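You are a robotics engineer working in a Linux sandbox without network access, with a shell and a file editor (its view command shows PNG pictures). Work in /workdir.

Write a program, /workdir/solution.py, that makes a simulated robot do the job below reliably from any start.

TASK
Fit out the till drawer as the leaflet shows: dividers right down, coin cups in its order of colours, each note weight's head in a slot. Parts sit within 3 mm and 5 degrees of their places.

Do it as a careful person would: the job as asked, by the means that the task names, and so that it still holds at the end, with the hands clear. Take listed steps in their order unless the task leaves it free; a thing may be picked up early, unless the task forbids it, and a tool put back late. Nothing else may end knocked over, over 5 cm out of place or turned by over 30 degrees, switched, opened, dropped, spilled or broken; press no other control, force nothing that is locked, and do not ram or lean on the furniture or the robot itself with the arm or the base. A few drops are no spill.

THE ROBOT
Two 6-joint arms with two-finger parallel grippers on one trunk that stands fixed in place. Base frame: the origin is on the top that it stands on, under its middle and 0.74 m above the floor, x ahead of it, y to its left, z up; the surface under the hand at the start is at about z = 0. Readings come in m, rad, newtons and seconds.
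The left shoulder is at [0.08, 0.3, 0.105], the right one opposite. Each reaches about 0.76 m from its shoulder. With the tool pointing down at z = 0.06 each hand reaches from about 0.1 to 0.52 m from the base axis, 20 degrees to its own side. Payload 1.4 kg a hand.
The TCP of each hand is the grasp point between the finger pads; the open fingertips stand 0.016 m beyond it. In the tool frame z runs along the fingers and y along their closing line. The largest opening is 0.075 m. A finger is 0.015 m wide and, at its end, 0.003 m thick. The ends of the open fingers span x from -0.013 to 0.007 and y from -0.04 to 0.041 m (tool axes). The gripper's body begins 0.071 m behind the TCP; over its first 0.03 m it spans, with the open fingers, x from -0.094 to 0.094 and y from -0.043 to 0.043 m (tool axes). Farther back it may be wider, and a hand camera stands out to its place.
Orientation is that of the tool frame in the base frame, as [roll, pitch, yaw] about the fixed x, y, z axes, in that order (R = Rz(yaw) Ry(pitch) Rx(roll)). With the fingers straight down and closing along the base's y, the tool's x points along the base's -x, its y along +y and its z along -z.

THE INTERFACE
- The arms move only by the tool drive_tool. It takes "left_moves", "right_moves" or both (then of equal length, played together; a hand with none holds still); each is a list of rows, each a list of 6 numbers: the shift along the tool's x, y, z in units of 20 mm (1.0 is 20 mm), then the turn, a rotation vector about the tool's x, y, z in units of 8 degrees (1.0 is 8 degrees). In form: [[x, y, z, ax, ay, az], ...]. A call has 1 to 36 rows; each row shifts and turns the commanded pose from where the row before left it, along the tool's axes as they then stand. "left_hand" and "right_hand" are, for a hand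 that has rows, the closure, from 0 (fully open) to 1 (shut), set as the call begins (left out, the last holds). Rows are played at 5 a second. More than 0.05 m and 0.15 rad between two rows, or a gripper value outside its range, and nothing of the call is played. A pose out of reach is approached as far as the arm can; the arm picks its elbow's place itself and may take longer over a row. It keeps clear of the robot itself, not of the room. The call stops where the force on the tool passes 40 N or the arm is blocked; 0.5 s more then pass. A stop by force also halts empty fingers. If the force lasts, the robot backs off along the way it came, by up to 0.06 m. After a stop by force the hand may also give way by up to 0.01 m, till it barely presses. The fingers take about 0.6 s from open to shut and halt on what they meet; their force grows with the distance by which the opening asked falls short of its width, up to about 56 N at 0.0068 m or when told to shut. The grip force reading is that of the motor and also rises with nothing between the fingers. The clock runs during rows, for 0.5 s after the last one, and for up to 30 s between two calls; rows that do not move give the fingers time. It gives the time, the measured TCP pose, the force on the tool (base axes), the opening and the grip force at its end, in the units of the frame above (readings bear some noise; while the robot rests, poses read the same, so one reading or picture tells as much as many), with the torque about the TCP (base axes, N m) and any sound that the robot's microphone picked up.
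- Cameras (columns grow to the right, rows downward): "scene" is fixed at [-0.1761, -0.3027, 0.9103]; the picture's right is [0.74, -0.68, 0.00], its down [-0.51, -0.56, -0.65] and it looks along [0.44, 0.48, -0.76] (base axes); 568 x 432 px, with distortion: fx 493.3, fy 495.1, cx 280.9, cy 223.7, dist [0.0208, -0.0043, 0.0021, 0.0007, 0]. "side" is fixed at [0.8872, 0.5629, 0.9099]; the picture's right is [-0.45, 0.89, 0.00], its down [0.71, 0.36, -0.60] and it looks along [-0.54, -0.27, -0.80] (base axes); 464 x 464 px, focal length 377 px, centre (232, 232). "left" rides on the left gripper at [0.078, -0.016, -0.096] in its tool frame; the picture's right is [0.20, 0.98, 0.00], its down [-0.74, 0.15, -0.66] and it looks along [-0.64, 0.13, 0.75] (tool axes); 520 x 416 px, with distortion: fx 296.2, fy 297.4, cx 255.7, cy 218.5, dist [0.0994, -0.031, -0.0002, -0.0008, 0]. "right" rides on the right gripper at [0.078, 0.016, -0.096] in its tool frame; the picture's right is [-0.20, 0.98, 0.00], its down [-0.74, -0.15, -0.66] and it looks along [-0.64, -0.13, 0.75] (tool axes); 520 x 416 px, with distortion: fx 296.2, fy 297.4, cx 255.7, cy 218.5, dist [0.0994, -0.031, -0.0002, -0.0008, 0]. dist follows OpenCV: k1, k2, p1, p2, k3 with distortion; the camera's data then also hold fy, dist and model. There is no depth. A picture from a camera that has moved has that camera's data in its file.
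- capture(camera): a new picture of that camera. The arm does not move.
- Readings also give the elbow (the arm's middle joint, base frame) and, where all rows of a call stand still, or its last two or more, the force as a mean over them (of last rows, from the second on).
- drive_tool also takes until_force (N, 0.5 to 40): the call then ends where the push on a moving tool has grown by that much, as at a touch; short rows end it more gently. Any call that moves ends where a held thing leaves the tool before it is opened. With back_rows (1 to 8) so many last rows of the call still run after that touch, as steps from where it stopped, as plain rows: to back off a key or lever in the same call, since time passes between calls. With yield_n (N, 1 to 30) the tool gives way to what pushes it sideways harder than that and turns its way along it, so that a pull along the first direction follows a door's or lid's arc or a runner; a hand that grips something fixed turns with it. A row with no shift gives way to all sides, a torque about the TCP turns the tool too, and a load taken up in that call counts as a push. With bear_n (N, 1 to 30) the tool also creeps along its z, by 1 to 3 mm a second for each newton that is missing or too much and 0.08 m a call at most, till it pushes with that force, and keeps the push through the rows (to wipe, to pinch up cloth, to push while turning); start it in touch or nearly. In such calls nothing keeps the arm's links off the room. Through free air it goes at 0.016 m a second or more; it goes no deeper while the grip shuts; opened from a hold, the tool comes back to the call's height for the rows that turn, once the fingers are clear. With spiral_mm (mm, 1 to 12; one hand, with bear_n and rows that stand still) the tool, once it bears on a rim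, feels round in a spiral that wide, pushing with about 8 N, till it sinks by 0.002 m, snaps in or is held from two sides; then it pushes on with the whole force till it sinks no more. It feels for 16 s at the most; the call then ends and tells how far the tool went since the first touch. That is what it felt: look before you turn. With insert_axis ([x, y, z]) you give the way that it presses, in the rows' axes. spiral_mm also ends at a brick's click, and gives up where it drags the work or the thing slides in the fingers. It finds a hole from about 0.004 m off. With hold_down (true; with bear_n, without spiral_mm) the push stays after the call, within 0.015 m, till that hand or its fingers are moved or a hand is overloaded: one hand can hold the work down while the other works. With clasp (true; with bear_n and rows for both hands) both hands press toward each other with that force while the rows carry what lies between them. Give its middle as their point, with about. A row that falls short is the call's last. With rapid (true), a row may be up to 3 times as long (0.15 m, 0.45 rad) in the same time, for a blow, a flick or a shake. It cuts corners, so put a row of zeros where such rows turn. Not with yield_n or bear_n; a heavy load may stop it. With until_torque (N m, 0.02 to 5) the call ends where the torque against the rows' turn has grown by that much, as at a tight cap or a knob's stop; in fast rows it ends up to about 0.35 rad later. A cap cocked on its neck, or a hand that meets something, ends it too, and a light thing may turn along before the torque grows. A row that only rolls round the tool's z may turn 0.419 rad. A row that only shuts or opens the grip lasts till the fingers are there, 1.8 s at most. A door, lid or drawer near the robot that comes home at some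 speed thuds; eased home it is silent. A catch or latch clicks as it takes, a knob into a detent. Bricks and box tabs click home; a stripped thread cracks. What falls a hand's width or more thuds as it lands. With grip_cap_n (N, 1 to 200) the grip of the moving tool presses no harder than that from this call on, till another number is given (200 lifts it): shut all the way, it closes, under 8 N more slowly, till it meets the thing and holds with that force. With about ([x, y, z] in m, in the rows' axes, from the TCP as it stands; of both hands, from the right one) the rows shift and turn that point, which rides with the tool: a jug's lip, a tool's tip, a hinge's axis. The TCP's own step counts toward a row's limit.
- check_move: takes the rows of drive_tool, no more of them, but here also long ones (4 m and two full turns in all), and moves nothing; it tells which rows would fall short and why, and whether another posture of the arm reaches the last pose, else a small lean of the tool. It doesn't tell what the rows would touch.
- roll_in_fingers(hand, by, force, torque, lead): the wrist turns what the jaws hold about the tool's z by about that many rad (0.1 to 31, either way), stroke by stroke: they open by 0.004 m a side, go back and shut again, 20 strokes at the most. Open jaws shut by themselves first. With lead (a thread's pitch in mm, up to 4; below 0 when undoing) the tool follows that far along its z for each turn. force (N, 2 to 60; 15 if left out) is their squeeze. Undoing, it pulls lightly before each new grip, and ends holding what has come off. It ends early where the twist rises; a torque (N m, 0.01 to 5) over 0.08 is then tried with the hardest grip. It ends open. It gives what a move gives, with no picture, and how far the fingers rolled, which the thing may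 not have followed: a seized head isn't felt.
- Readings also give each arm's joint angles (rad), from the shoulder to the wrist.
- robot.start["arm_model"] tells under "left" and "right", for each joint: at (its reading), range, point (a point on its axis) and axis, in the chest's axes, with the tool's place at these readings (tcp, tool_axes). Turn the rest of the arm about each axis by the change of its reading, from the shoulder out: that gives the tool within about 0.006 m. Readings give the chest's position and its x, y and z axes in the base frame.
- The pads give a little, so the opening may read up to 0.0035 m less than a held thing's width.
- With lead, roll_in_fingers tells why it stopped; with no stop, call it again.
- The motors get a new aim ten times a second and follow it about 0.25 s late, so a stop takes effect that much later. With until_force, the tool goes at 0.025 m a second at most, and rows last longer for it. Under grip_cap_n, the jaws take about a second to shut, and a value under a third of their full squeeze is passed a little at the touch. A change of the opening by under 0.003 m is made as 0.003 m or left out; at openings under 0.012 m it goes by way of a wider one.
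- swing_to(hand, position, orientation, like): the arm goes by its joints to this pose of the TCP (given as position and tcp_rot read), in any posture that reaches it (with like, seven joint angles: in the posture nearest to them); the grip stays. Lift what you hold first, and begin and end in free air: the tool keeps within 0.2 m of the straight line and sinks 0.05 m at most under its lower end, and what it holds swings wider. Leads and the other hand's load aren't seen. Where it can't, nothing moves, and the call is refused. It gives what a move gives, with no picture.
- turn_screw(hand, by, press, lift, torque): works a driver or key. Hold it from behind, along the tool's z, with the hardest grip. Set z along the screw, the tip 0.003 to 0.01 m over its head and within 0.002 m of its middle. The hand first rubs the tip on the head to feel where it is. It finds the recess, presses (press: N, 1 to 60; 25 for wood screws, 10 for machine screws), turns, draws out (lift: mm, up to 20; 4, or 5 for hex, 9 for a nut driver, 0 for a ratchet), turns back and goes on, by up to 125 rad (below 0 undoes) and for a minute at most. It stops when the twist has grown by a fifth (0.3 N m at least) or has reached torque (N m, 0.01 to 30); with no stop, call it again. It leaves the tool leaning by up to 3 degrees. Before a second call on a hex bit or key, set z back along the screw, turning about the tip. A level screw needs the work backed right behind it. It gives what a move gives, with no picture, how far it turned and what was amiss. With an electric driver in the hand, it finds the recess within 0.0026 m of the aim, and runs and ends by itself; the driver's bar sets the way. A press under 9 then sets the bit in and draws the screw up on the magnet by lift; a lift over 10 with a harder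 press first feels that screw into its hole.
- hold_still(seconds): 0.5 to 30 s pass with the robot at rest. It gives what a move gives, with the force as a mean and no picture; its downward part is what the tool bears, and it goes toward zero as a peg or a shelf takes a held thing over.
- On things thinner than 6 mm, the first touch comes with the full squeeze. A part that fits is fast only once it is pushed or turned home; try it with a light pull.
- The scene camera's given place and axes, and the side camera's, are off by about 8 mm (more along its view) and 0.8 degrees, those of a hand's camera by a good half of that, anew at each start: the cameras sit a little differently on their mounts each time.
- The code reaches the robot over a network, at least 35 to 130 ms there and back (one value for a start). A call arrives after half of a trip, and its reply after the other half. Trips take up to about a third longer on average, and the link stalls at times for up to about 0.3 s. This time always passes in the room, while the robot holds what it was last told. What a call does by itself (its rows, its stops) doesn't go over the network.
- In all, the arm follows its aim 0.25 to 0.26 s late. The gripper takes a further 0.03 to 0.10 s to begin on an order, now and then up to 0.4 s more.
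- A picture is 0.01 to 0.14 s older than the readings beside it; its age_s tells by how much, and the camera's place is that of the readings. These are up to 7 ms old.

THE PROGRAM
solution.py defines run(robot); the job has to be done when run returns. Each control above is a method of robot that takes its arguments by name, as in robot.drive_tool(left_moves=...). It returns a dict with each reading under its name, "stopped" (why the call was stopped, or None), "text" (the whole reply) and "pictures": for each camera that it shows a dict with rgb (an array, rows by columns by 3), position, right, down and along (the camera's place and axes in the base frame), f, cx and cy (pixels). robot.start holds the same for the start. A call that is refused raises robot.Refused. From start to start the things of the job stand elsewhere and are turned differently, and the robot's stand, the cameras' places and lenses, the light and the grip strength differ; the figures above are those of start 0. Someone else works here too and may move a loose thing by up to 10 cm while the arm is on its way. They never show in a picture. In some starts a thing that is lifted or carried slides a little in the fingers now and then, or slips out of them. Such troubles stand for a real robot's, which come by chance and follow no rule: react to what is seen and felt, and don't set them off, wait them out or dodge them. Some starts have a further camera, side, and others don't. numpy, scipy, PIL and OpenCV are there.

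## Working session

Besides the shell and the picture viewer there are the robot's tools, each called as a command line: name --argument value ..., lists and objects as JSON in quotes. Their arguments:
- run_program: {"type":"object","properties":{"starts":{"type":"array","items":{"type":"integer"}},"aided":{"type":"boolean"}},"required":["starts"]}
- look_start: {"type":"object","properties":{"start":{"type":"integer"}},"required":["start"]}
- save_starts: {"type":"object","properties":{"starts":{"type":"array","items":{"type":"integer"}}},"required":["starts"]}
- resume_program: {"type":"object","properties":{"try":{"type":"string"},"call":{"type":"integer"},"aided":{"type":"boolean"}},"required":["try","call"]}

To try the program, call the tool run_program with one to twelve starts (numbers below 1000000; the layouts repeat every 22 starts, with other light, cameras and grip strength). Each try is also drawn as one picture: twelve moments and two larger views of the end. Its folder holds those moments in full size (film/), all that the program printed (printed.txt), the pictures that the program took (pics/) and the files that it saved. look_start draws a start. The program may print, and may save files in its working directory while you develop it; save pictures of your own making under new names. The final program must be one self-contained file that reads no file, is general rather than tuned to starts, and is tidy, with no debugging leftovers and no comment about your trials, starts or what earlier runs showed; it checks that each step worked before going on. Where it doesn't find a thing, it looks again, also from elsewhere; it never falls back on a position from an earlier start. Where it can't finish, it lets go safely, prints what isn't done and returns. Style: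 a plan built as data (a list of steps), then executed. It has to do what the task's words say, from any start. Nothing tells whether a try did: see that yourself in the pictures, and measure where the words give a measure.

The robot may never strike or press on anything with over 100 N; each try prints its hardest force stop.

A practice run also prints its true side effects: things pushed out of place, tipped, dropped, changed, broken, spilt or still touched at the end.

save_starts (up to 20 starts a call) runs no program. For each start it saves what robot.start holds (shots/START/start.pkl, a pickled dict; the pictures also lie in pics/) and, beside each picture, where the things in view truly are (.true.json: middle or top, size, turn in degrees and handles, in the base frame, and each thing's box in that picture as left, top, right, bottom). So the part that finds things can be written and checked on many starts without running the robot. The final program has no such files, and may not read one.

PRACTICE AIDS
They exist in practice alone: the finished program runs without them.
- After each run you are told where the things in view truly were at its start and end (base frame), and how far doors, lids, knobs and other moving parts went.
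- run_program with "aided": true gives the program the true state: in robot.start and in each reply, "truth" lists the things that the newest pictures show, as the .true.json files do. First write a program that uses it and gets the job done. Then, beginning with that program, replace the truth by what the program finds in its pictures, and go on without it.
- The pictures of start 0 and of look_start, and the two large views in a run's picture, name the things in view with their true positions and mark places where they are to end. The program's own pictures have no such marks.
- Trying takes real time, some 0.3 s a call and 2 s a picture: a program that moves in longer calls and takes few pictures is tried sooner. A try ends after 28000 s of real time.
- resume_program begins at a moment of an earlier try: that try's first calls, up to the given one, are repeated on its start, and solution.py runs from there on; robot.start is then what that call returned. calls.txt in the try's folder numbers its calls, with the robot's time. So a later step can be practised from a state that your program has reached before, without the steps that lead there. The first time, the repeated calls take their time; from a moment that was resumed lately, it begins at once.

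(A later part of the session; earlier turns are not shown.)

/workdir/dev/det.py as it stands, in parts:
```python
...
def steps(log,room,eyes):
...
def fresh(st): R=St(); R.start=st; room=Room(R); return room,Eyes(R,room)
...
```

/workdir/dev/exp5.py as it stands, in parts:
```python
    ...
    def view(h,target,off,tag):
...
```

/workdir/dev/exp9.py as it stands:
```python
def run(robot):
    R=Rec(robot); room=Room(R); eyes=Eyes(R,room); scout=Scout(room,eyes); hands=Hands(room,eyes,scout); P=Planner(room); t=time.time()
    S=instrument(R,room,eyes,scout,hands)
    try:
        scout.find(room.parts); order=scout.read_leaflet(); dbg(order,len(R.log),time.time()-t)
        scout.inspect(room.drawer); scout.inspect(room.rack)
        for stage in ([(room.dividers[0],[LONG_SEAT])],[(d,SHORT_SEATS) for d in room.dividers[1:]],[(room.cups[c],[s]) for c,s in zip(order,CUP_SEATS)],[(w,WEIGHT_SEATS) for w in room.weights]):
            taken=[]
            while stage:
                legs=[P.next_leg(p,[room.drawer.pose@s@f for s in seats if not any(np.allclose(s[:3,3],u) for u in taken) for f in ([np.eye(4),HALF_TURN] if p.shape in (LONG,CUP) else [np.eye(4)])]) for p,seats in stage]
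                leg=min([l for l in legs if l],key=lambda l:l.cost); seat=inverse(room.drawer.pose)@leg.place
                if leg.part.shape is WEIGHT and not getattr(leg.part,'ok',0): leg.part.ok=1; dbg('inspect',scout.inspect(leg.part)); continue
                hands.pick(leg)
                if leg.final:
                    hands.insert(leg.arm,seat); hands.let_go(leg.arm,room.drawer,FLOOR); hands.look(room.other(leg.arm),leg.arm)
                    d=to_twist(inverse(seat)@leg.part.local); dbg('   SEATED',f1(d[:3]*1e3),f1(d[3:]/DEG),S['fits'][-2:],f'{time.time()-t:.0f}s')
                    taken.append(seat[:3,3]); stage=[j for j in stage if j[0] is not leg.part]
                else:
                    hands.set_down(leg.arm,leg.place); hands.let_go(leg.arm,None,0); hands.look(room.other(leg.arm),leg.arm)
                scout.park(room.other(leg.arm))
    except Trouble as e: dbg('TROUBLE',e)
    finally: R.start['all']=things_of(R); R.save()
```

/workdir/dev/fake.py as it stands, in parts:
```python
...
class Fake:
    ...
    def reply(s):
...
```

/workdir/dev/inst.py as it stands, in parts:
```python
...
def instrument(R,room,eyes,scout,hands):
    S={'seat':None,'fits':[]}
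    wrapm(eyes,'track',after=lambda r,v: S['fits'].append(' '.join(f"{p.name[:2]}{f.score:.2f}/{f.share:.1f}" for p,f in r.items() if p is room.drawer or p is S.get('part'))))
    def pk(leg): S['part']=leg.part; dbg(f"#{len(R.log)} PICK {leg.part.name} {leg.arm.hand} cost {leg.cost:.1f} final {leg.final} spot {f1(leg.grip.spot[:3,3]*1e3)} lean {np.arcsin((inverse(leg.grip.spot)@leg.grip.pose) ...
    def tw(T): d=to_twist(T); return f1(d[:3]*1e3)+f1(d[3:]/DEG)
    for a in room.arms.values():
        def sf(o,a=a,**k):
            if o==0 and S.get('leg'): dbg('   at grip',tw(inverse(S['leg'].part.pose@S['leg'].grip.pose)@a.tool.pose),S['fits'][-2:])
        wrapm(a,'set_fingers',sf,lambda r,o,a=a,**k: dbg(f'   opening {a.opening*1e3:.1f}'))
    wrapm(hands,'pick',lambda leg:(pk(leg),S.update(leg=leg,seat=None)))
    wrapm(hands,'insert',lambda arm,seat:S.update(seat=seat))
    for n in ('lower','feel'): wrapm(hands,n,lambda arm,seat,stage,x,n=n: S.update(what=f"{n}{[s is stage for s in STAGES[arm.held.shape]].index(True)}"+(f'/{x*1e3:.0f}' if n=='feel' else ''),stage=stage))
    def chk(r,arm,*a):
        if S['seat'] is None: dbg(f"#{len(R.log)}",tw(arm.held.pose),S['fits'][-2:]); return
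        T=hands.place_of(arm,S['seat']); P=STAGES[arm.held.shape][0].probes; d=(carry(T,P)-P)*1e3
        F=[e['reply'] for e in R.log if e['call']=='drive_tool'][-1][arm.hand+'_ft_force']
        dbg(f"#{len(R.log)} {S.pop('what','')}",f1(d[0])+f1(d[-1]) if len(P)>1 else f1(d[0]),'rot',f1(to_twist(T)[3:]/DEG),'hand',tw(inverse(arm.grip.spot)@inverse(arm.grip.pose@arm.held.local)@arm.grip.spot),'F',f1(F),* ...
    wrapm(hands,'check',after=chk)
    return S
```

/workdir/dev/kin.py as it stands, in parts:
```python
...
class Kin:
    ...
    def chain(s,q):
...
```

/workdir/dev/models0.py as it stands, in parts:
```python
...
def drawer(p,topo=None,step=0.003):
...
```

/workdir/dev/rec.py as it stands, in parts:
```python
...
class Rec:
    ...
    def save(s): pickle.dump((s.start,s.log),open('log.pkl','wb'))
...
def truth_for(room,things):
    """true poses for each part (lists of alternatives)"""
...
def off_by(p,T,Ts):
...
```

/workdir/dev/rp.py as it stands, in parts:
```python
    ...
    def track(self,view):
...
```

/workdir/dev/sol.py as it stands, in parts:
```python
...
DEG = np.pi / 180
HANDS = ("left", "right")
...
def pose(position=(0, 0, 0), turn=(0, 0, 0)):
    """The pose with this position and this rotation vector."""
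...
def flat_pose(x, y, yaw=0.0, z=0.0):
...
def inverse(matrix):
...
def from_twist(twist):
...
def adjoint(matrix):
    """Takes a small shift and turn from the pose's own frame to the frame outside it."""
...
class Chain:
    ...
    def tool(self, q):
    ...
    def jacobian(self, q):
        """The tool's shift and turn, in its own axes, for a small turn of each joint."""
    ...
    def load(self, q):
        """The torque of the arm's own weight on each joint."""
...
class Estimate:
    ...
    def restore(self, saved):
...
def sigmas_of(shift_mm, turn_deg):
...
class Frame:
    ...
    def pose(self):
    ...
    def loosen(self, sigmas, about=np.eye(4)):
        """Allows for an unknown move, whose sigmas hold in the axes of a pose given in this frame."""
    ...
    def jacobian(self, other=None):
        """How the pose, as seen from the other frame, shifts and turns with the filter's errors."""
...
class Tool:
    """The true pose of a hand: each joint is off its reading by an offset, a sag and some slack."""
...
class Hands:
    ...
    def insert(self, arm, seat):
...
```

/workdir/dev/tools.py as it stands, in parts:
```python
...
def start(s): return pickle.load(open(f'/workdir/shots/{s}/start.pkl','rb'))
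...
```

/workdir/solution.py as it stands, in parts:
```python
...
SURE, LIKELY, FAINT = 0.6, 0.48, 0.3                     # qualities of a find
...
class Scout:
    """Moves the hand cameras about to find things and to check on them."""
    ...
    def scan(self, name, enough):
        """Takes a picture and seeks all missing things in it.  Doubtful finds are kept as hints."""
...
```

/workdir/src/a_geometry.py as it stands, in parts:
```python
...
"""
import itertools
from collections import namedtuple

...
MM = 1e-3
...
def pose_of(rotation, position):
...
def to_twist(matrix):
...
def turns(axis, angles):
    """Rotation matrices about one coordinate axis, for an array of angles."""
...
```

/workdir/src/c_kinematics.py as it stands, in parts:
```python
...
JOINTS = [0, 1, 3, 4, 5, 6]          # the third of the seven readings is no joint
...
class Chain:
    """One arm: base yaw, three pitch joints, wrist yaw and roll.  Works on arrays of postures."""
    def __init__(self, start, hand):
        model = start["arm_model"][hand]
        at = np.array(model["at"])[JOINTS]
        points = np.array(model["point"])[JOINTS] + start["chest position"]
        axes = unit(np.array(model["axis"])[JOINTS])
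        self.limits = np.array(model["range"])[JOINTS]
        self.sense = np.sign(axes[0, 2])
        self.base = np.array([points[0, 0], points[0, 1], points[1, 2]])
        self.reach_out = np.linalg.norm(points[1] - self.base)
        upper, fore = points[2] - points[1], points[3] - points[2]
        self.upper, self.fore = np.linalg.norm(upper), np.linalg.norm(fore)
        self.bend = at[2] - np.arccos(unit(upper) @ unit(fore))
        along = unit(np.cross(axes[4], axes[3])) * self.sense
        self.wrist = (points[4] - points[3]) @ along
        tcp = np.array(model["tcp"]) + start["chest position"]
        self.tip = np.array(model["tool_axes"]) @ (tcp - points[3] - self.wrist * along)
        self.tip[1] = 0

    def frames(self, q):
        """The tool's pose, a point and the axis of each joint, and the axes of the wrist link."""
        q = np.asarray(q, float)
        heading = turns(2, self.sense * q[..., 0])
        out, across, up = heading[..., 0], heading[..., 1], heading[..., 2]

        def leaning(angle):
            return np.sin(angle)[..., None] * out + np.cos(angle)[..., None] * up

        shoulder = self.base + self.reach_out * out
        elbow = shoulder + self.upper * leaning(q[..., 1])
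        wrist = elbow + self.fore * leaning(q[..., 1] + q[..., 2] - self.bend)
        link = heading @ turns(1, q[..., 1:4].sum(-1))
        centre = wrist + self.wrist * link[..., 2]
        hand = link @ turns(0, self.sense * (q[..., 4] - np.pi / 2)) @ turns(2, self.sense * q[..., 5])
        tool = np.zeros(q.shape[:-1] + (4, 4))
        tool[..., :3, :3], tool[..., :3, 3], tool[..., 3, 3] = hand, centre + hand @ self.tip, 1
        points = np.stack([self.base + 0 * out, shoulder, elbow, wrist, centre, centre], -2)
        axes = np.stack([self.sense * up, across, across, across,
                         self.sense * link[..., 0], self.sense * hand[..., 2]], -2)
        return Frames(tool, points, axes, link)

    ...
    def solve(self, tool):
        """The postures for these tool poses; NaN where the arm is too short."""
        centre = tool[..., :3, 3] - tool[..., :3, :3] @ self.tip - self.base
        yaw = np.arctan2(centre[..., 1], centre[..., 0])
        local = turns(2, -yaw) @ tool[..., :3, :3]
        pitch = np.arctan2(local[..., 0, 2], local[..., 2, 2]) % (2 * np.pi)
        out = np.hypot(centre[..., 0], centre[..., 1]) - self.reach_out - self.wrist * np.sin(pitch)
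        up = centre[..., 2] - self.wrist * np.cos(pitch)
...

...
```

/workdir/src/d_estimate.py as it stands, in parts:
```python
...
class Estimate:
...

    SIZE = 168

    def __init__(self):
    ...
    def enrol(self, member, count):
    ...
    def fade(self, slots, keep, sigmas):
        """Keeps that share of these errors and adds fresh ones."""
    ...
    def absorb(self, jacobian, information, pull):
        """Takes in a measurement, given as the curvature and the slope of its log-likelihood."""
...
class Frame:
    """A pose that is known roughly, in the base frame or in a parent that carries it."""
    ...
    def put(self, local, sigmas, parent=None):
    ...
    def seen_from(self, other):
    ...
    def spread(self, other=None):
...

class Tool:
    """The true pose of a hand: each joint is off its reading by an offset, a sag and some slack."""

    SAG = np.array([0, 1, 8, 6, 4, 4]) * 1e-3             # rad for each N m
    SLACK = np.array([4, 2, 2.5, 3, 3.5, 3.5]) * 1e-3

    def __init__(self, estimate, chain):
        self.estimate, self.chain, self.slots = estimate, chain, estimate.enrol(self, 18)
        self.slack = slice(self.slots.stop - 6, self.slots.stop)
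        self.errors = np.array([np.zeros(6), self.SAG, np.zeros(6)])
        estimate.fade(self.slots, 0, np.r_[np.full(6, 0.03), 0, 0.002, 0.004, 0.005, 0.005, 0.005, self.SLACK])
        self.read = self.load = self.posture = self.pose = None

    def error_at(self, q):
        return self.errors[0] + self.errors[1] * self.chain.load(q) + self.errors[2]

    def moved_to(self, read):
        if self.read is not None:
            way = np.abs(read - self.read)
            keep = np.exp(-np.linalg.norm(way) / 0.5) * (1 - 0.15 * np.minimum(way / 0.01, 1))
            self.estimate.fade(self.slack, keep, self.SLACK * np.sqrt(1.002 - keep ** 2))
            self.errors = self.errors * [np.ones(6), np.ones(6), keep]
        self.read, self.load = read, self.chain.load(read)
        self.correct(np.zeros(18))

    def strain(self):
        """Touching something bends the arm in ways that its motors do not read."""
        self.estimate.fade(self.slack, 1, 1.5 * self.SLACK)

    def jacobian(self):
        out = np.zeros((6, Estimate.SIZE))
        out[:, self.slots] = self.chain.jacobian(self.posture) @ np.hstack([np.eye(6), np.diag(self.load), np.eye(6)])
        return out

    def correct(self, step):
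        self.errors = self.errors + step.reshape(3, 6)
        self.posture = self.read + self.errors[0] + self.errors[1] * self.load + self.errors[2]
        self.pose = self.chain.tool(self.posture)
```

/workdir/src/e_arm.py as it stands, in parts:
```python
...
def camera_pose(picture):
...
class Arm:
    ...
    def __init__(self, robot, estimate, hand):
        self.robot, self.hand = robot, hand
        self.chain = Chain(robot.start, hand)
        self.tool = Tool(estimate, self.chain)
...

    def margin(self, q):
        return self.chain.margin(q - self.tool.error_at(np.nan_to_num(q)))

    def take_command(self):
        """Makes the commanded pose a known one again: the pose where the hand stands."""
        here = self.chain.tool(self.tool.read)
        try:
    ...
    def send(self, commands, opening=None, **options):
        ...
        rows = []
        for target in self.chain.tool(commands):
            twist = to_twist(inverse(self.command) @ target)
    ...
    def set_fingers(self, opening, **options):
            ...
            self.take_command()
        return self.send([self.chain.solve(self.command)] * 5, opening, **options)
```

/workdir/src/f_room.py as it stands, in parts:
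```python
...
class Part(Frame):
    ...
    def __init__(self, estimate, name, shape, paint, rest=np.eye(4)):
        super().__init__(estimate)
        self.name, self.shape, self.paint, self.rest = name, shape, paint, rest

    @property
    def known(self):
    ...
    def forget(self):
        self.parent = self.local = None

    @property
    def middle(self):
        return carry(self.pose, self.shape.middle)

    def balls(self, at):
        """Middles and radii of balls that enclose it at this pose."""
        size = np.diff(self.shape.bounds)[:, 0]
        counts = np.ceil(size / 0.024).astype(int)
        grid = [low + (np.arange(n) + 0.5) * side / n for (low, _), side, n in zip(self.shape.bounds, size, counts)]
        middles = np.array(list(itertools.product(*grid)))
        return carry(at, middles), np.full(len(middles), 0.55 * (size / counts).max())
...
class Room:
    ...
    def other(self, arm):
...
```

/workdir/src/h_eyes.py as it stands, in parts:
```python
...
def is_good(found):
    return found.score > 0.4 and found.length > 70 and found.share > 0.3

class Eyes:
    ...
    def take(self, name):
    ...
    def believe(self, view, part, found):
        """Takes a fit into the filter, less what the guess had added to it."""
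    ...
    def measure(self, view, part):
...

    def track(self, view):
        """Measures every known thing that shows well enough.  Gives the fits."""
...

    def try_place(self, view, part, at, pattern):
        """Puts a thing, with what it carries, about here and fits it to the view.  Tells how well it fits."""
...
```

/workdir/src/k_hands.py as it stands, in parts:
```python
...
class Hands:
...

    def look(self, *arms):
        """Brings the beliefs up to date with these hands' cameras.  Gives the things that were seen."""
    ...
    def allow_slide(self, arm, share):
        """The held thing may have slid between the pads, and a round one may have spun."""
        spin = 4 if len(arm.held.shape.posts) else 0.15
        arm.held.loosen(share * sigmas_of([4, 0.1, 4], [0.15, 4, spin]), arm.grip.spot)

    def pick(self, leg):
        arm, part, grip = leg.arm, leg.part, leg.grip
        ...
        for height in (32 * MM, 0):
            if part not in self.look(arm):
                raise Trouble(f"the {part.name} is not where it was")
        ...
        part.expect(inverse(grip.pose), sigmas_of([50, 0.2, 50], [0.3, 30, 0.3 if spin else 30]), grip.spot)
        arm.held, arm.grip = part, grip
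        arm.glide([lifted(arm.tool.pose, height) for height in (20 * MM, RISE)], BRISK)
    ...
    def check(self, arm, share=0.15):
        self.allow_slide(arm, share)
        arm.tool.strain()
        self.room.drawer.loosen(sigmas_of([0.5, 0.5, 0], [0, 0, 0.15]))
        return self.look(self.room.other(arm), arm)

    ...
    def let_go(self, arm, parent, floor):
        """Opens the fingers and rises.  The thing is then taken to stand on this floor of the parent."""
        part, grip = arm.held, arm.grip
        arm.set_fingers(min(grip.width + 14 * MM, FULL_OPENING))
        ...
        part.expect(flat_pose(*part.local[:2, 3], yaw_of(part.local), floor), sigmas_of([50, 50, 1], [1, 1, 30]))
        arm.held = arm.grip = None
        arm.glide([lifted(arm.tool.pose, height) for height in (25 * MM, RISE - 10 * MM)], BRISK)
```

```bash
cd /workdir/dev && export OMP_NUM_THREADS=1 OPENBLAS_NUM_THREADS=1
(python cal3.py 011_start47 011_start48 011_start53 > /tmp/a.txt 2>&1 &) ; python cal3.py 011_start64 011_start65 011_start66; sleep 15; cat /tmp/a.txt
cat > cal4.py <<'EOF'
import sys; sys.path.insert(0,'/workdir/dev')
from det import *
from scipy.optimize import least_squares
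np.set_printoptions(precision=1,suppress=True,linewidth=220)
def fast_twist(T): return np.r_[T[:3,3],cv2.Rodrigues(T[:3,:3])[0][:,0]]
def solve(run,use):
    st,log=load(run); room,eyes=fresh(st); P0,rows=pickle.load(open(f'data/cal_{run}.pkl','rb'))
    ids=sorted({m[0] for r in rows for m in r[3]})
    blocks={'off':np.full(6,.03),'sag':np.array([1e-6,2,4,5,5,5])*1e-3,'he':sigmas_of(4,.4),'basexy':np.array([.006,.006]),'basez':np.array([.006]),'tilt':np.array([.01,.01]),
            'gain':np.full(6,.01),'len':np.full(4,.003),'f':np.array([.01])}
    use=['off','sag','he',*use]; sig=np.concatenate([blocks[k] for k in use]); n=len(sig)
    def un(x):
        d={k:np.zeros(len(v)) for k,v in blocks.items()}; i=0
        for k in use: d[k]=x[i:i+len(blocks[k])]; i+=len(blocks[k])
        return d
    W=[]
    for i,c,q,ms in rows:
        a=room.arms[c]; J=adjoint(inverse(a.camera.local))@a.chain.jacobian(q); Sc=J@np.diag(Tool.SLACK**2)@J.T
        A=np.vstack([adjoint(inverse(m[1])) for m in ms]); S=A@Sc@A.T; z=[]
        for k,m in enumerate(ms):
            Ci=np.linalg.inv(m[2]+np.diag(1/sigmas_of(50,20)**2)); S[6*k:6*k+6,6*k:6*k+6]+=Ci+np.diag(sigmas_of(.3,.3e-3/room.parts[m[0]].shape.radius/DEG)**2); z.append(m[1]@from_twist(Ci@m[3]))
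        W.append((np.linalg.inv(np.linalg.cholesky(S)),z,a.chain.load(q)))
    def res(z):
        D={h:un(z[k*n:(k+1)*n]*sig) for k,h in enumerate(HANDS)}
        P={p:P0[p]@flat_pose(*(z[2*n+3*k:2*n+3*k+3]*[.4e-3,.4e-3,.3*DEG])) for k,p in enumerate(ids)}; out=[]
        for (i,c,q,ms),(L,zs,load_) in zip(rows,W):
            a=room.arms[c]; d=D[c]; ch=a.chain; keep=(ch.upper,ch.fore,ch.wrist,ch.reach_out)
            ch.upper,ch.fore,ch.wrist,ch.reach_out=np.array(keep)+d['len']
            T=ch.tool(q+d['off']+(Tool.SAG+d['sag'])*load_+d['gain']*(q-[0,.4,1.3,1.4,1.57,0])); ch.upper,ch.fore,ch.wrist,ch.reach_out=keep
            B=pose(ch.base); C=inverse(B@pose(np.r_[d['basexy'],d['basez']],np.r_[d['tilt'],0])@inverse(B)@T@a.camera.local@from_twist(d['he']))
            r=[]
            for m,Z in zip(ms,zs):
                U=C@P[m[0]]; U[2,3]*=1+d['f'][0]; r.append(fast_twist(inverse(Z)@U))
            out.append(L@np.concatenate(r))
        return np.r_[np.concatenate(out),z]
    s=least_squares(res,np.zeros(2*n+3*len(ids)),loss='soft_l1',f_scale=2,max_nfev=25)
    D={h:un(s.x[k*n:(k+1)*n]*sig*1e3) for k,h in enumerate(HANDS)}
    return s.cost,len(s.fun),D
if __name__=='__main__':
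  for run in sys.argv[1:]:
    for use in ((),('basexy',),('tilt',),('basexy','basez','tilt'),('len',),('f',),('basexy','basez','tilt','len','f')):
        c,n,D=solve(run,use); print(run,f'{c:.0f}/{n}',*[f"{k} {D['left'][k]} {D['right'][k]}" for k in use or ('off','he')],flush=True)
EOF
(python cal4.py 016_start0 011_start54 > /tmp/a.txt 2>&1 &); python cal4.py 011_start58 011_start60; sleep 10; cat /tmp/a.txt
```

```text
011_start64 19 43
011_start65 19 52
011_start66 18 50
011_start47 21 61
011_start48 19 61
011_start53 22 73
011_start58 332/384 off [-17.    4.3 -24.2  44.5 -11.   24.7] [ 11.2 -12.1  -7.9  -5.4  21.9  -5.8] he [ 6.9 -5.5  2.6 -3.8  9.2  2.5] [-2.8  1.3  2.9 -4.8 -4.6 -2.9]
011_start58 254/388 basexy [7.9 3.9] [-2.   2.3]
011_start58 300/388 tilt [-12.2   2.3] [ -2.3 -13.8]
011_start58 229/394 basexy [10.2  2.6] [-0.5  1.4] basez [-1.7] [-0.] tilt [ -4.7 -13. ] [ -1.7 -12.2]
011_start58 330/392 len [-1.3  1.  -2.   0.1] [ 1.   1.7  0.9 -0.6]
011_start58 331/386 f [1.8] [2.9]
011_start58 226/404 basexy [10.2  2.6] [-0.   1.7] basez [-1.8] [-1.] tilt [ -4.6 -13. ] [ -2.1 -12.9] len [ 0.  -0.7 -0.1  0. ] [ 1.2  1.8  0.8 -1.9] f [1.] [-0.5]
011_start60 390/420 off [-10.5 -22.5   9.  -48.5 -25.   43. ] [ 19.4 -34.2   9.  -41.   42.4   1.7] he [  1.9  -0.1 -18.   -2.3   6.    1.5] [-4.7  1.1 -9.1 -8.5  9.1 11.2]
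011_start60 240/424 basexy [-5.6  3.4] [-16.3   0.5]
011_start60 330/424 tilt [ -3.  -19.6] [  6.8 -18.3]
011_start60 213/430 basexy [-3.6  3.8] [-16.   -0.4] basez [3.1] [3.8] tilt [  3.3 -11.9] [ 1.1 -6.7]
011_start60 327/428 len [ 1.5 -0.1  1.8 -8. ] [  4.9  -0.4  -4.7 -15. ]
011_start60 383/422 f [7.7] [-5.5]
011_start60 210/440 basexy [-3.5  3.7] [-14.9  -0.5] basez [1.8] [4.3] tilt [  3.2 -11.8] [ 0.1 -7.3] len [ 1.2 -0.8 -0.5 -0.7] [-0.1  0.9  0.7 -2.5] f [3.8] [-3.7]
016_start0 262/360 off [ 21.9  -2.9 -23.5  52.3  39.  -10.3] [-18.8  -3.7 -20.7  25.9  -7.2  -5.8] he [-2.2 -2.7  1.1  1.7 -5.6 -2.8] [-1.3 -1.3  1.  -0.   0.4  0.6]
016_start0 141/364 basexy [ 7.7 -2.2] [5.3 0.9]
016_start0 225/364 tilt [12.  11.2] [-4.4  1.2]
016_start0 129/370 basexy [ 9.7 -1.9] [6.3 0.4] basez [-1.9] [0.2] tilt [ 1.4 -9.1] [-3.3 -6.6]
016_start0 261/368 len [ 0.3  0.3 -2.1 -1.3] [ 1.   1.   0.  -0.2]
016_start0 249/362 f [-12.1] [-1.7]
016_start0 126/380 basexy [10.  -1.8] [6.3 0.4] basez [-3.3] [-0.3] tilt [ 2.  -9.4] [-3.4 -6.7] len [ 0.9  1.1 -1.7 -2. ] [ 0.7  0.5 -0.4 -0.9] f [1.6] [0.]
011_start54 224/354 off [  8.6 -26.6  32.  -11.6   8.5  46.3] [  2.1  -2.1  -8.   -0.4  10.3 -16.3] he [-12.   -3.2   1.5   1.8   9.5   8.9] [-0.1  3.8  7.9  4.5  4.5  2.9]
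011_start54 206/358 basexy [2.  1.8] [-1.4  4.5]
011_start54 212/358 tilt [-3.4 -5.3] [-5.5 -9.7]
011_start54 192/364 basexy [3.2 1.5] [-0.8  4.1] basez [-1.2] [-1.3] tilt [-1.4 -9.9] [-2.3 -6.3]
011_start54 204/362 len [ 6.6 -2.6  3.3  2.9] [3.1 0.2 1.4 0.3]
011_start54 224/356 f [1.6] [-2.3]
011_start54 178/374 basexy [3.  1.6] [-0.8  3.8] basez [1.] [-2.6] tilt [ 0.6 -9. ] [-2.  -5.6] len [ 5.9 -3.8  5.6  1.9] [ 2.  -0.4  0.5  0. ] f [1.2] [3.6]
```

```bash
cd /workdir/dev && export OMP_NUM_THREADS=1 OPENBLAS_NUM_THREADS=1
cat > t.py <<'EOF'
from cal4 import *
for run in sys.argv[1:]:
    c,n,D=solve(run,('basexy','basez','tilt'))
    for h in HANDS: print(run[4:],h[0],f'{c:.0f}/{n}',*[f"{k} {D[h][k]}" for k in ('basexy','basez','tilt','off','sag','he')],flush=True)
EOF
(python t.py 011_start47 011_start48 011_start53 011_start62 > /tmp/a.txt 2>&1 &); python t.py 011_start64 011_start65 011_start66 010_start46; sleep 8; cat /tmp/a.txt; python - <<'EOF'
from tools import *
for r in ('011_start60','011_start58','016'):
    st,log=load(r); print(st['chest position'],st['chest axes'],st['arm_model']['left']['point'][0],st['arm_model']['right']['point'][0],st['arm_model']['left']['axis'][0])
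EOF
```

```text
start64 l 157/331 basexy [ 8.  -2.9] basez [-2.2] tilt [ -1.  -13.7] off [ 11.7   2.7 -19.8  29.4  45.7 -15.9] sag [-0.  -1.3 -3.2 -0.6  3.4  0.9] he [-3.9 -0.1 -4.6 -3.1  3.2  6.2]
start64 r 157/331 basexy [21.3 -2.7] basez [-1.8] tilt [-11.   -1.1] off [ -2.8  -9.1 -31.   84.6  -4.9  40.6] sag [-0.  -1.  -0.6  0.9  0.1  0.4] he [-1.5  3.   2.1  2.5 -5.1 -0.9]
start65 l 109/388 basexy [ 2.7 -1. ] basez [1.1] tilt [  2.  -14.9] off [  4.7  11.5 -11.4  -2.1   8.9 -18.2] sag [ 0.  -1.2 -2.8  0.   0.2  0.2] he [ 0.2  2.5  6.5 -0.7 -3.3 -1.9]
start65 r 109/388 basexy [-4.6 -1.8] basez [-1.] tilt [-0.9 -9.2] off [  6.2   4.3 -12.1 -15.   18.1  53.6] sag [-0.  -0.8 -6.5  0.1  0.   0. ] he [ 2.6  3.6 -3.5  0.2  0.1  1.7]
start66 l 178/376 basexy [ 9.2 -1.3] basez [0.6] tilt [ 5.2 -8. ] off [ 10.    0.2 -22.   37.8  30.8 -17.6] sag [-0.  -1.  -3.7  5.4  3.4  0.5] he [ 2.2 -7.2  6.   5.9 -3.8 -3.1]
start66 r 178/376 basexy [ 5.6 -1.2] basez [3.5] tilt [-7.  -8.9] off [ 0.2  2.7 -2.4 14.  -0.2 21.4] sag [ 0.  -0.9 -4.5  2.2  1.1 -0. ] he [-0.2  2.4 -8.1 15.7 -7.2 -4.3]
start46 l 167/298 basexy [ 7.2 -1.3] basez [-0.9] tilt [ 0.  -8.8] off [ -3.6  -0.7 -24.2  28.6   3.5 -44.4] sag [ 0.  -0.1 -3.8 -0.3  0.4  0.2] he [ 3.2 -2.4 -3.3 -1.5  0.2  1.4]
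start46 r 167/298 basexy [ 7.9 -4.6] basez [-5.] tilt [ -7.6 -20.6] off [ -5.4   5.7  15.9  29.4 -44.3  76.3] sag [-0.  -1.7 -9.7 -0.9 -0.7  0.2] he [ 4.9  1.9 -7.4  0.1 -9.6 -6.2]
start47 l 233/442 basexy [4.8 1.9] basez [1.] tilt [-0.2 -2.5] off [  0.8 -16.6 -19.4  10.1 -11.6  40.8] sag [-0.   1.7 -1.5  0.5 -0.9 -0.1] he [ 1.4 -0.7 -6.1  2.6  1.6 -1.6]
start47 r 233/442 basexy [ 5.7 -1.3] basez [-2.2] tilt [ -7.1 -15.2] off [ -5.    8.    1.8  25.  -26.9 -22.2] sag [-0.  -1.4 -8.1  4.2  1.2 -0. ] he [ 3.1  3.5 -6.2  0.7  0.9 -2.2]
start48 l 180/442 basexy [ 4.5 -0.2] basez [-1.7] tilt [ -2.  -10.4] off [  0.6  -0.6 -17.3   3.6  -6.9 -19.4] sag [ 0.  -0.1 -2.4 -0.1 -1.   0.4] he [ 5.7  0.4  2.  -0.7  4.4  2.7]
start48 r 180/442 basexy [12.5 -0.8] basez [-0.1] tilt [-11.1   5.3] off [ -1.2  12.3 -36.6  63.3  -2.3  24.3] sag [ 0.  -1.6 -3.4 -1.7  1.2 -0.2] he [ 0.3 -1.7 -6.5 -8.1  0.1  1.4]
start53 l 407/514 basexy [-0.4  0.6] basez [2.6] tilt [  4.8 -12.8] off [  0.8  -2.9  -4.5 -16.    6.7 -22.8] sag [-0.   0.3 -3.2  2.9  0.  -0.2] he [-2.2  3.3 -4.8 -2.4  0.3  3. ]
start53 r 407/514 basexy [13.5 -3.4] basez [-3.4] tilt [ 0.6 -9. ] off [ -7.5   1.7  -7.8  56.7 -13.9  95.8] sag [ 0.  -1.1 -6.5  2.8  0.7  0.6] he [ 4.6 -2.9  8.1  4.2 -1.7  0.3]
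start62 l 163/319 basexy [-1.3  2.8] basez [1.] tilt [  2.9 -13.7] off [  3.2  -0.3 -25.  -12.4   9.4  50.3] sag [ 0.   0.2 -2.1  0.2  0.6 -0.1] he [ 1.9 -3.1 -6.4  3.4  4.4  0.1]
start62 r 163/319 basexy [17.2  1.1] basez [-3.2] tilt [  2.  -12.6] off [  2.    2.9 -28.3  69.3  18.1  16.4] sag [ 0.  -0.3 -2.2  1.1  3.7 -0.1] he [ 1.  -0.  -6.7 -1.3 -0.9 -0.3]
[-0.0001, 0.0, 0.1049] [[1.0, 0.0, 0.0], [0.0, 1.0, 0.0], [0.0, 0.0, 1.0]] [0.06, 0.3, -0.0409] [0.06, -0.3, -0.0409] [0.0, 0.0, -1.0]
[-0.0002, -0.0001, 0.105] [[1.0, 0.0, 0.0], [0.0, 1.0, 0.0], [0.0, 0.0, 1.0]] [0.06, 0.3, -0.0409] [0.06, -0.3, -0.0409] [0.0, 0.0, -1.0]
[-0.0, 0.0002, 0.1049] [[1.0, 0.0, 0.0], [0.0, 1.0, 0.0], [0.0, 0.0, 1.0]] [0.06, 0.3, -0.0409] [0.06, -0.3, -0.0409] [0.0, 0.0, -1.0]
```

```bash
cd /workdir/dev && export OMP_NUM_THREADS=1 OPENBLAS_NUM_THREADS=1
cat > t.py <<'EOF'
from cal4 import *
for run in sys.argv[1:]:
    c,n,D=solve(run,('basexy','basez','tilt')); st,log=load(run); room,eyes=fresh(st)
    pickle.dump(D,open(f'data/D_{run}.pkl','wb'))
    for h,a in room.arms.items():
        d={k:v*1e-3 for k,v in D[h].items()}; ch=a.chain; out=[]
        for r,b in ((.2,0),(.33,0),(.45,0),(.33,.9),(.33,-.9)):
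            T=pose((ch.base[0]+r*np.cos(b),ch.base[1]+r*np.sin(b),.08),(0,np.pi,0)); q=ch.solve(T); B=pose(ch.base)
            U=B@pose(np.r_[d['basexy'],d['basez']],np.r_[d['tilt'],0])@inverse(B)@ch.tool(q+d['off']+(Tool.SAG+d['sag'])*ch.load(q))
            out.append((U[:3,3]-T[:3,3])*1e3)
        print(run[4:],h[0],*[o.round(0) for o in out],flush=True)
EOF
(python t.py 011_start47 011_start48 011_start53 011_start62 011_start60 016_start0 > /tmp/a.txt 2>&1 &); python t.py 011_start64 011_start65 011_start66 010_start46 011_start54 011_start58; sleep 12; cat /tmp/a.txt
```

```text
start64 l [-0.  3.  1.] [-0.  2.  2.] [nan nan nan] [-0. -6.  1.] [ 5.  7. -1.]
start64 r [-1. -1.  3.] [-1. -1.  4.] [nan nan nan] [  6. -17.  -0.] [ 6. 15.  5.]
start65 l [-1.  0. -1.] [-1. -0. -0.] [nan nan nan] [ 0. -3. -2.] [ 0.  3. -3.]
start65 r [ 0. -1.  0.] [ 0. -0.  0.] [nan nan nan] [-1.  3. -1.] [-2. -3.  0.]
start66 l [0. 3. 4.] [0. 1. 5.] [nan nan nan] [ 2. -6.  5.] [4. 8. 1.]
start66 r [-2. -0.  2.] [-2. -0.  2.] [nan nan nan] [ 0. -6. -1.] [1. 5. 3.]
start46 l [1. 2. 2.] [1. 2. 1.] [nan nan nan] [ 2. -3. -0.] [ 4.  7. -0.]
start46 r [-0.  5. -1.] [-0.  4.  2.] [nan nan nan] [-1. -4. -2.] [ 7.  9. -0.]
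start54 l [-0. -1. -1.] [ 0. -3.  0.] [nan nan nan] [ 3. -4. -1.] [-1.  1. -1.]
start54 r [-1.  1. -2.] [-1.  1. -3.] [nan nan nan] [ 1.  2. -5.] [-3.  2. -3.]
start58 l [-4.  1.  2.] [-4.  1.  5.] [nan nan nan] [ 1. -9.  1.] [ 1. 11.  4.]
start58 r [-0. -1.  1.] [-0. -0.  2.] [nan nan nan] [ 1. -0. -1.] [-1.  0.  1.]
start47 l [-2. -2. -1.] [-2. -2. -4.] [nan nan nan] [ 2. -7. -4.] [-2.  4. -4.]
start47 r [-0.  1.  1.] [-0.  0.  2.] [nan nan nan] [-0. -5. -1.] [4. 4. 1.]
start48 l [ 0. -1. -3.] [ 0. -1. -3.] [nan nan nan] [ 3. -4. -5.] [ 1.  3. -4.]
start48 r [0. 0. 3.] [0. 0. 2.] [nan nan nan] [ 4. -9. -1.] [4. 9. 4.]
start53 l [-2.  3. -1.] [-2.  3. -1.] [nan nan nan] [-2.  1. -1.] [-1.  4. -4.]
start53 r [1. 2. 1.] [1. 1. 2.] [nan nan nan] [ 5. -9.  1.] [ 4. 11. -0.]
start62 l [0. 2. 1.] [-0.  1.  0.] [nan nan nan] [-1.  2. -0.] [-0.  1. -2.]
start62 r [ 0. -1.  1.] [-0. -1.  1.] [nan nan nan] [  7. -13.  -1.] [ 4. 13. -1.]
start60 l [-2. -2.  2.] [-1. -1.  2.] [nan nan nan] [-0.  1.  1.] [-4. -1.  1.]
start60 r [-1. -5.  2.] [-1. -4.  2.] [nan nan nan] [-3.  7.  1.] [ -8. -14.   3.]
start0 l [-1.  4.  1.] [-1.  3.  2.] [nan nan nan] [-0. -6.  2.] [ 5. 10. -1.]
start0 r [-2. -0.  1.] [-2. -1.  2.] [nan nan nan] [ 2. -7. -0.] [-1.  5.  1.]
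```

```bash
cd /workdir
python - <<'EOF'
import re
def sub(f,a,b,n=1):
    s=open(f).read(); assert s.count(a)>=1,(f,a); open(f,'w').write(s.replace(a,b) if n==0 else s.replace(a,b,n))
f='src/a_geometry.py'
sub(f,'import itertools\n','import copy\nimport itertools\n')
f='src/c_kinematics.py'
sub(f,'''        self.tip[1] = 0

''','''        self.tip[1] = 0
        self.upright = np.eye(3)

    def mounted(self, mount):
        """The same arm with its base at this pose."""
        chain = copy.copy(self)
        chain.base, chain.upright = mount[:3, 3], mount[:3, :3]
        return chain

''')
sub(f,'heading = turns(2, self.sense * q[..., 0])','heading = self.upright @ turns(2, self.sense * q[..., 0])')
sub(f,'centre = tool[..., :3, 3] - tool[..., :3, :3] @ self.tip - self.base','centre = (tool[..., :3, 3] - tool[..., :3, :3] @ self.tip - self.base) @ self.upright')
sub(f,'local = turns(2, -yaw) @ tool[..., :3, :3]','local = turns(2, -yaw) @ self.upright.T @ tool[..., :3, :3]')
f='src/d_estimate.py'
sub(f,'SIZE = 168','SIZE = 180')
s=open(f).read(); s=s[:s.index('class Tool:')]+'''class Tool:
    """The true pose of a hand.

    The arm's base stands a little off its place, and each joint is off its reading by an offset,
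    a sag and some slack.  Only in the start posture are the fingertips about where they are read.
    """

    OFFSETS = np.array([14, 16, 22, 38, 28, 42]) * 1e-3
    SAG = np.array([0, 0.5, 4.5, 6.5, 5, 4]) * 1e-3       # rad for each N m
    SLACK = np.array([4, 2, 2.5, 3, 3.5, 3.5]) * 1e-3

    def __init__(self, estimate, nominal, read):
        self.mount = Frame(estimate)
        self.mount.put(pose(nominal.base, (0, -0.009, 0)), sigmas_of([15, 10, 8], [0.35, 0.35, 0.01]))
        self.estimate, self.chain, self.slots = estimate, nominal, estimate.enrol(self, 18)
        self.slack = slice(self.slots.stop - 6, self.slots.stop)
        self.errors = np.array([np.zeros(6), self.SAG, np.zeros(6)])
        estimate.fade(self.slots, 0, np.r_[self.OFFSETS, 0, 0.0015, 0.003, 0.004, 0.004, 0.004, self.SLACK])
        self.read, self.load, self.posture, self.pose = read, None, None, None
        self.moved_to(read)
        information = np.eye(3) / (3 * MM) ** 2
        estimate.absorb(self.jacobian()[:3], information, information @ (inverse(self.pose) @ nominal.tool(read))[:3, 3])

    def error_at(self, q):
        return self.errors[0] + self.errors[1] * self.chain.load(q) + self.errors[2]

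    def moved_to(self, read):
        way = np.abs(read - self.read)
        keep = np.exp(-np.linalg.norm(way) / 0.5) * (1 - 0.15 * np.minimum(way / 0.01, 1))
        self.estimate.fade(self.slack, keep, self.SLACK * np.sqrt(1.002 - keep ** 2))
        self.errors = self.errors * [np.ones(6), np.ones(6), keep]
        self.read, self.load = read, self.chain.load(read)
        self.correct(np.zeros(18))

    def strain(self, share=1.5):
        """Touching something bends the arm in ways that its motors do not read."""
        self.estimate.fade(self.slack, 1, share * self.SLACK)

    def jacobian(self):
        out = adjoint(inverse(self.pose) @ self.mount.pose) @ self.mount.jacobian()
        out[:, self.slots] = self.chain.jacobian(self.posture) @ np.hstack([np.eye(6), np.diag(self.load), np.eye(6)])
        return out

    def correct(self, step):
        self.errors = self.errors + step.reshape(3, 6)
        self.chain = self.chain.mounted(self.mount.pose)
        self.posture = self.read + self.errors[0] + self.errors[1] * self.load + self.errors[2]
        self.pose = self.chain.tool(self.posture)
'''; open(f,'w').write(s)
f='src/e_arm.py'
s=open(f).read(); a=s.index('        self.chain = Chain(robot.start, hand)'); b=s.index('    def margin(self, q):')
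s=s[:a]+'''        self.nominal = Chain(robot.start, hand)
        self.tool = Tool(estimate, self.nominal, self.posture_in(robot.start))
        self.camera = Frame(estimate)
        self.camera.put(inverse(self.nominal.tool(self.tool.read)) @ camera_pose(robot.start["pictures"][hand]),
                        sigmas_of([4, 4, 5], 0.4), self.tool)
        self.command, self.lead = None, np.zeros(6)
        self.opening = robot.start[hand + "_opening"]
        self.held = self.grip = None

    @property
    def chain(self):
        return self.tool.chain

    def posture_in(self, reply):
        """The joint readings, worked out from the pose readings, which are finer."""
        rotation = Rotation.from_euler("xyz", reply[self.hand + "_tcp_rot"]).as_matrix()
        read = self.nominal.solve(pose_of(rotation, reply[self.hand + "_position"]))
        return np.array(reply[self.hand + "_joint angles"])[JOINTS] if np.isnan(read).any() else read

    def take_readings(self, reply):
        self.tool.moved_to(self.posture_in(reply))
        self.opening = reply[self.hand + "_opening"]

'''+s[b:]
s=s.replace('return self.chain.margin(q - self','return self.nominal.margin(q - self').replace('here = self.chain.tool(self.tool.read)','here = self.nominal.tool(self.tool.read)').replace('for target in self.chain.tool(commands)','for target in self.nominal.tool(commands)').replace('[self.chain.solve(self.command)] * 5','[self.nominal.solve(self.command)] * 5')
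open(f,'w').write(s)
f='src/h_eyes.py'
sub(f,'return found.score > 0.4 and found.length > 70 and found.share > 0.3','return found.score > 0.4 and found.length > 70 and found.share > 0.3 or found.score > 0.65 and found.length > 300')
EOF
./build.sh dev/rec.py dev/inst.py dev/exp9.py && cd dev && cat > t.py <<'EOF'
from det import *
for run in sys.argv[1:]:
    st,log=load(run); room,eyes=fresh(st); scout=Scout(room,eyes); TT=truth_for(room,st['all'])
    for i,c,v in steps(log[:60 if run[:3]=='016' else 48],room,eyes):
        eyes.take=lambda n:v
        if i<36: scout.scan(c,SURE)
        elif i<46 or i==52:
            d=room.drawer; p0=d.seen_from(v.camera); sd=np.sqrt(np.diag(d.spread(v.camera)))/sigmas_of(1,1); f=eyes.track(v)[d]
            if f.length>300: print('  ',i,c,f'{f.score:.2f}',(to_twist(inverse(p0)@f.pose)/sigmas_of(1,1)).round(1),sd.round(1))
        if i==35: print(run,' '.join(f"{p.name[:4]}({d[0]:.0f},{d[1]:.0f};{d[5]:.0f})" for p in room.parts if p.known for d in [off_by(p,p.pose,TT[p])]))
EOF
export OMP_NUM_THREADS=1 OPENBLAS_NUM_THREADS=1; (python t.py 011_start64 011_start60 > /tmp/a.txt 2>&1 &); python t.py 016 011_start62; sleep 5; cat /tmp/a.txt
```

```text
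016 draw(-0,2;-1) rack(1,4;-1) leaf(2,3;-0) long(4,0;0) shor(3,-1;-1) shor(3,-0;-1) shor(2,-1;-1) red (1,0;-1) yell(0,-0;-0) blue(0,0;-1) whit(1,-0;0) note(4,1;0) note(-3,-2;-1) note(2,3;1) note(-1,4;-1)
   37 left 0.72 [ 4.  -3.   0.  -1.2 -0.4 -0.2] [3.8 2.7 3.9 0.7 0.3 0.4]
   39 left 0.83 [ 1.9 -1.8  2.9 -0.1 -0.1 -0.1] [3.4 1.8 2.3 0.3 0.4 0.4]
   41 left 0.72 [-1.3 -0.3 -1.1 -0.   0.1  0.1] [2.3 1.8 2.1 0.3 0.3 0.3]
   52 right 0.67 [ 2.2 -4.  -1.2 -0.6 -0.   0.1] [4.6 5.4 6.6 0.5 0.6 0.4]
011_start62 draw(-4,-1;-0) rack(-4,-2;-0) long(-2,4;-0) shor(-2,4;0) shor(-2,5;0) shor(-3,4;-0) red (-2,-3;-0) yell(-4,-2;-0) blue(-3,-1;0) whit(4,1;-0) note(3,-2;-1) note(3,5;-1) note(-2,-4;1) note(-0,2;0)
   37 left 0.79 [ 3.5  0.8  1.3  0.3 -0.4 -0.1] [2.7 3.8 1.6 0.4 0.4 0.4]
   41 right 0.76 [-5.2 -2.9  5.2  0.2 -0.  -0.2] [2.7 5.1 3.4 0.5 0.3 0.5]
   43 right 0.83 [-0.1  0.6 -0.8 -0.2  0.   0. ] [2.8 3.1 4.6 0.5 0.5 0.4]
```

```bash
cd /workdir && cat > dev/ed.py <<'EOF'
def sub(f,a,b):
    f='/workdir/'+f; s=open(f).read(); assert s.count(a)==1,(f,s.count(a),a); open(f,'w').write(s.replace(a,b))
def cut(f,a,b,new):
    """replace from the start of a up to the start of b (b None: to the end)"""
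    f='/workdir/'+f; s=open(f).read(); i=s.index(a); j=s.index(b,i+1) if b else len(s); open(f,'w').write(s[:i]+new+s[j:])
EOF
python - <<'EOF'
import sys; sys.path.insert(0,'dev')
from ed import *
sub('src/f_room.py','''        self.name, self.shape, self.paint, self.rest = name, shape, paint, rest
''','''        self.name, self.shape, self.paint, self.rest = name, shape, paint, rest
        self.grip = None
''')
sub('src/f_room.py','''        self.parent = self.local = None

    @property
    def middle''','''        self.parent = self.local = None

    def jog(self, share):
        """Allows for a move: over the table, or between the finger pads, where a round thing may also spin."""
        if self.grip is None:
            self.loosen(share * sigmas_of([3, 3, 0], [0, 0, 0.1 / self.shape.radius]), inverse(self.rest))
        else:
            spin = 4 if len(self.shape.posts) else 0.15
            self.loosen(share * sigmas_of([4, 0.1, 4], [0.15, 4, spin]), self.grip.spot)

    @property
    def middle''')
cut('src/h_eyes.py','    def track(self, view):','    def try_place','''    def track(self, view, watched=()):
        """Measures every known thing that shows well enough; the watched ones even if they have shifted."""
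        fits, estimate = {}, self.room.estimate
        known = [part for part in self.room.parts if part.known]
        for part in sorted(known, key=lambda part: (part not in watched, part.parent is not None)):
            fits[part] = self.measure(view, part)
            if part in watched and fits[part].score < 0.6 and fits[part].length > 70:
                kept = estimate.save()
                part.jog(2)
                view.camera.parent.strain(3)
                again = self.measure(view, part)
                if is_good(again) and again.score > fits[part].score + 0.1:
                    fits[part] = again
                else:
                    estimate.restore(kept)
            if is_good(fits[part]):
                self.believe(view, part, fits[part])
        return fits

''')
f='src/k_hands.py'
cut(f,'    def look(self, *arms):','    def pick(','''    def look(self, arms, watched):
        """Brings the beliefs up to date with these hands' cameras.  Gives the things that were seen."""
        return {part for arm in arms for part, found in self.eyes.track(self.eyes.take(arm.hand), watched).items()
                if is_good(found)}

''')
sub(f,'self.look(arm):','self.look([arm], [part]):')
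sub(f,'arm.held, arm.grip = part, grip','arm.held, part.grip = part, grip')
sub(f,'self.allow_slide(arm, share)','arm.held.jog(share)')
sub(f,'self.room.drawer.loosen(sigmas_of([0.5, 0.5, 0], [0, 0, 0.15]))','self.room.drawer.jog(0.15)')
sub(f,'self.look(self.room.other(arm), arm)','self.look([self.room.other(arm), arm], [self.room.drawer, arm.held])')
sub(f,'part, grip = arm.held, arm.grip','part, grip = arm.held, arm.held.grip')
sub(f,'arm.held = arm.grip = None','arm.held = part.grip = None')
sub('src/e_arm.py','self.held = self.grip = None','self.held = None')
s=open('dev/inst.py').read().replace('arm.grip.','arm.held.grip.').replace('after=lambda r,v:','after=lambda r,v,*a:'); open('dev/inst.py','w').write(s)
s=open('dev/exp9.py').read().replace('hands.look(room.other(leg.arm),leg.arm)','hands.look([room.other(leg.arm),leg.arm],[room.drawer,leg.part])'); open('dev/exp9.py','w').write(s)
EOF
./build.sh dev/rec.py dev/inst.py dev/exp9.py && python -c "import solution"
```

```text
(no output)
```

run_program --starts '[0]' --aided true

```text
start 0: the program ran to its end; ended at 160 s after 73 calls; force stops 0; side effects: till long is still touched; picture: runs/017_start0/film.png
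truly, at the start (base frame, m): till drawer middle [0.343, 0.311, 0.033], turned -95.0 degrees; long divider middle [0.321, 0.736, 0.029], turned 9.0 degrees; short divider middle [0.329, 0.687, 0.029], turned 9.0 degrees; short divider middle [0.336, 0.637, 0.029], turned 9.0 degrees; short divider middle [0.344, 0.588, 0.029], turned 9.0 degrees; coin cup middle [0.337, -0.126, 0.019], turned 120.0 degrees; coin cup middle [0.177, -0.001, 0.019], turned -17.0 degrees; coin cup middle [0.186, -0.118, 0.019], turned -144.0 degrees; coin cup middle [0.311, 0.048, 0.019], turned 8.0 degrees; note weight middle [0.556, 0.067, 0.021], turned -103.0 degrees; note weight middle [0.462, 0.019, 0.021], turned -89.0 degrees; note weight middle [0.551, -0.062, 0.021], turned 110.0 degrees; note weight middle [0.498, -0.171, 0.021], turned -53.0 degrees; till drawer leaflet middle [0.685, 0.342, 0.133], turned -90.0 degrees; divider rack middle [0.332, 0.662, 0.009], turned -81.0 degrees
truly, at the end (base frame, m): till drawer middle [0.343, 0.311, 0.033], turned -95.0 degrees; long divider middle [0.308, 0.312, 0.088], turned 84.0 degrees; short divider middle [0.329, 0.687, 0.029], turned 9.0 degrees; short divider middle [0.336, 0.637, 0.029], turned 9.0 degrees; short divider middle [0.344, 0.588, 0.029], turned 9.0 degrees; coin cup middle [0.337, -0.126, 0.019], turned 120.0 degrees; coin cup middle [0.177, -0.001, 0.019], turned -17.0 degrees; coin cup middle [0.186, -0.118, 0.019], turned -144.0 degrees; coin cup middle [0.311, 0.048, 0.019], turned 8.0 degrees; note weight middle [0.556, 0.067, 0.021], turned -103.0 degrees; note weight middle [0.462, 0.019, 0.021], turned -89.0 degrees; note weight middle [0.551, -0.062, 0.021], turned 110.0 degrees; note weight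 middle [0.498, -0.171, 0.021], turned -53.0 degrees; till drawer leaflet middle [0.685, 0.342, 0.133], turned -90.0 degrees; divider rack middle [0.332, 0.662, 0.009], turned -81.0 degrees
```

```bash
cd /workdir && cat runs/017_start0/dbg.txt; python dev/rp.py 017 58 59 70 71 && python -c "
import cv2; im=cv2.imread('/workdir/dev/m.png'); print(im.shape)"
```

```text
['red', 'yellow', 'blue', 'white'] 38 64.85462713241577
#42 PICK long divider left cost 2.8 final True spot [-22.0 0.0 33.0] lean -32
   at grip [1.2 -1.0 -0.5][0.2 0.1 -0.4] ['lo0.68/0.4 dr0.00/0.0', 'lo0.65/0.6 dr0.00/0.0']
   opening 5.0
#55  [-1.9 4.4 71.3][-1.8 1.7 76.3] rot [0.4 0.9 0.5] hand [-1.1 0.0 -0.8][0.0 -0.0 0.0] F [3.7 0.0 0.7] dr0.63/0.5 lo0.73/0.9 dr0.71/0.5 lo0.59/0.4
#58 lower0 [-4.1 -0.2 55.1][-3.4 4.8 76.5] rot [0.6 3.6 -0.9] hand [-1.2 0.0 -0.4][0.0 -0.1 0.0] F [3.1 -2.4 0.9] dr0.63/0.5 lo0.70/0.9 dr0.70/0.5 lo0.63/0.4
#61 lower0 [-2.7 1.1 55.2][-2.0 -0.6 76.5] rot [-0.2 3.6 0.3] hand [-1.2 0.0 -0.5][0.0 -0.2 0.0] F [-3.2 0.3 -2.4] dr0.64/0.5 lo0.72/0.9 dr0.71/0.5 lo0.59/0.4
#64 lower1 [-0.5 3.4 50.3][-0.2 0.6 62.8] rot [0.1 2.1 0.5] hand [-3.2 -0.3 0.6][0.0 1.6 -0.2] F [-0.8 -4.5 4.1] dr0.63/0.4 lo0.73/0.9 dr0.70/0.4 lo0.65/0.4
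#67 feel1/4 [-2.4 3.2 50.9][-2.1 3.1 63.6] rot [0.5 2.2 0.0] hand [-1.5 -0.1 -0.2][-0.0 2.5 -0.2] F [2.9 -1.6 2.3] dr0.63/0.4 lo0.73/0.9 dr0.70/0.4 lo0.62/0.4
#70 feel1/7 [-2.6 3.1 50.9][-2.4 3.3 62.2] rot [-0.1 1.9 -0.0] hand [-1.2 -0.1 -0.3][-0.0 4.1 -0.1] F [2.2 -2.4 2.1] dr0.63/0.4 lo0.73/0.9 dr0.70/0.4 lo0.62/0.4
#73 feel1/10 [-3.0 3.7 50.8][-2.8 5.6 61.6] rot [0.5 1.8 -0.3] hand [-1.0 -0.1 -0.4][-0.0 6.1 -0.1] F [3.2 -2.1 1.8] dr0.64/0.4 lo0.74/0.9 dr0.70/0.4 lo0.60/0.4
TROUBLE the long divider did not go inTraceback (most recent call last):
  File "/workdir/dev/rp.py", line 17, in <module>
    try: sol.run(R)
         ~~~~~~~^^^
  File "/workdir/runs/017_start0/solution.py", line 1747, in run
    hands.pick(leg)
    ~~~~~~~~~~^^^^^
  File "/workdir/runs/017_start0/solution.py", line 1711, in g
    r=f(*a,**k)
  File "/workdir/runs/017_start0/solution.py", line 1577, in pick
    if part not in self.look([arm], [part]):
                   ~~~~~~~~~^^^^^^^^^^^^^^^
  File "/workdir/runs/017_start0/solution.py", line 1569, in look
    return {part for arm in arms for part, found in self.eyes.track(self.eyes.take(arm.hand), watched).items()
                                                    ~~~~~~~~~~~~~~~^^^^^^^^^^^^^^^^^^^^^^^^^^^^^^^^^^^
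  File "/workdir/runs/017_start0/solution.py", line 1711, in g
    r=f(*a,**k)
TypeError: track() takes 2 positional arguments but 3 were given
```

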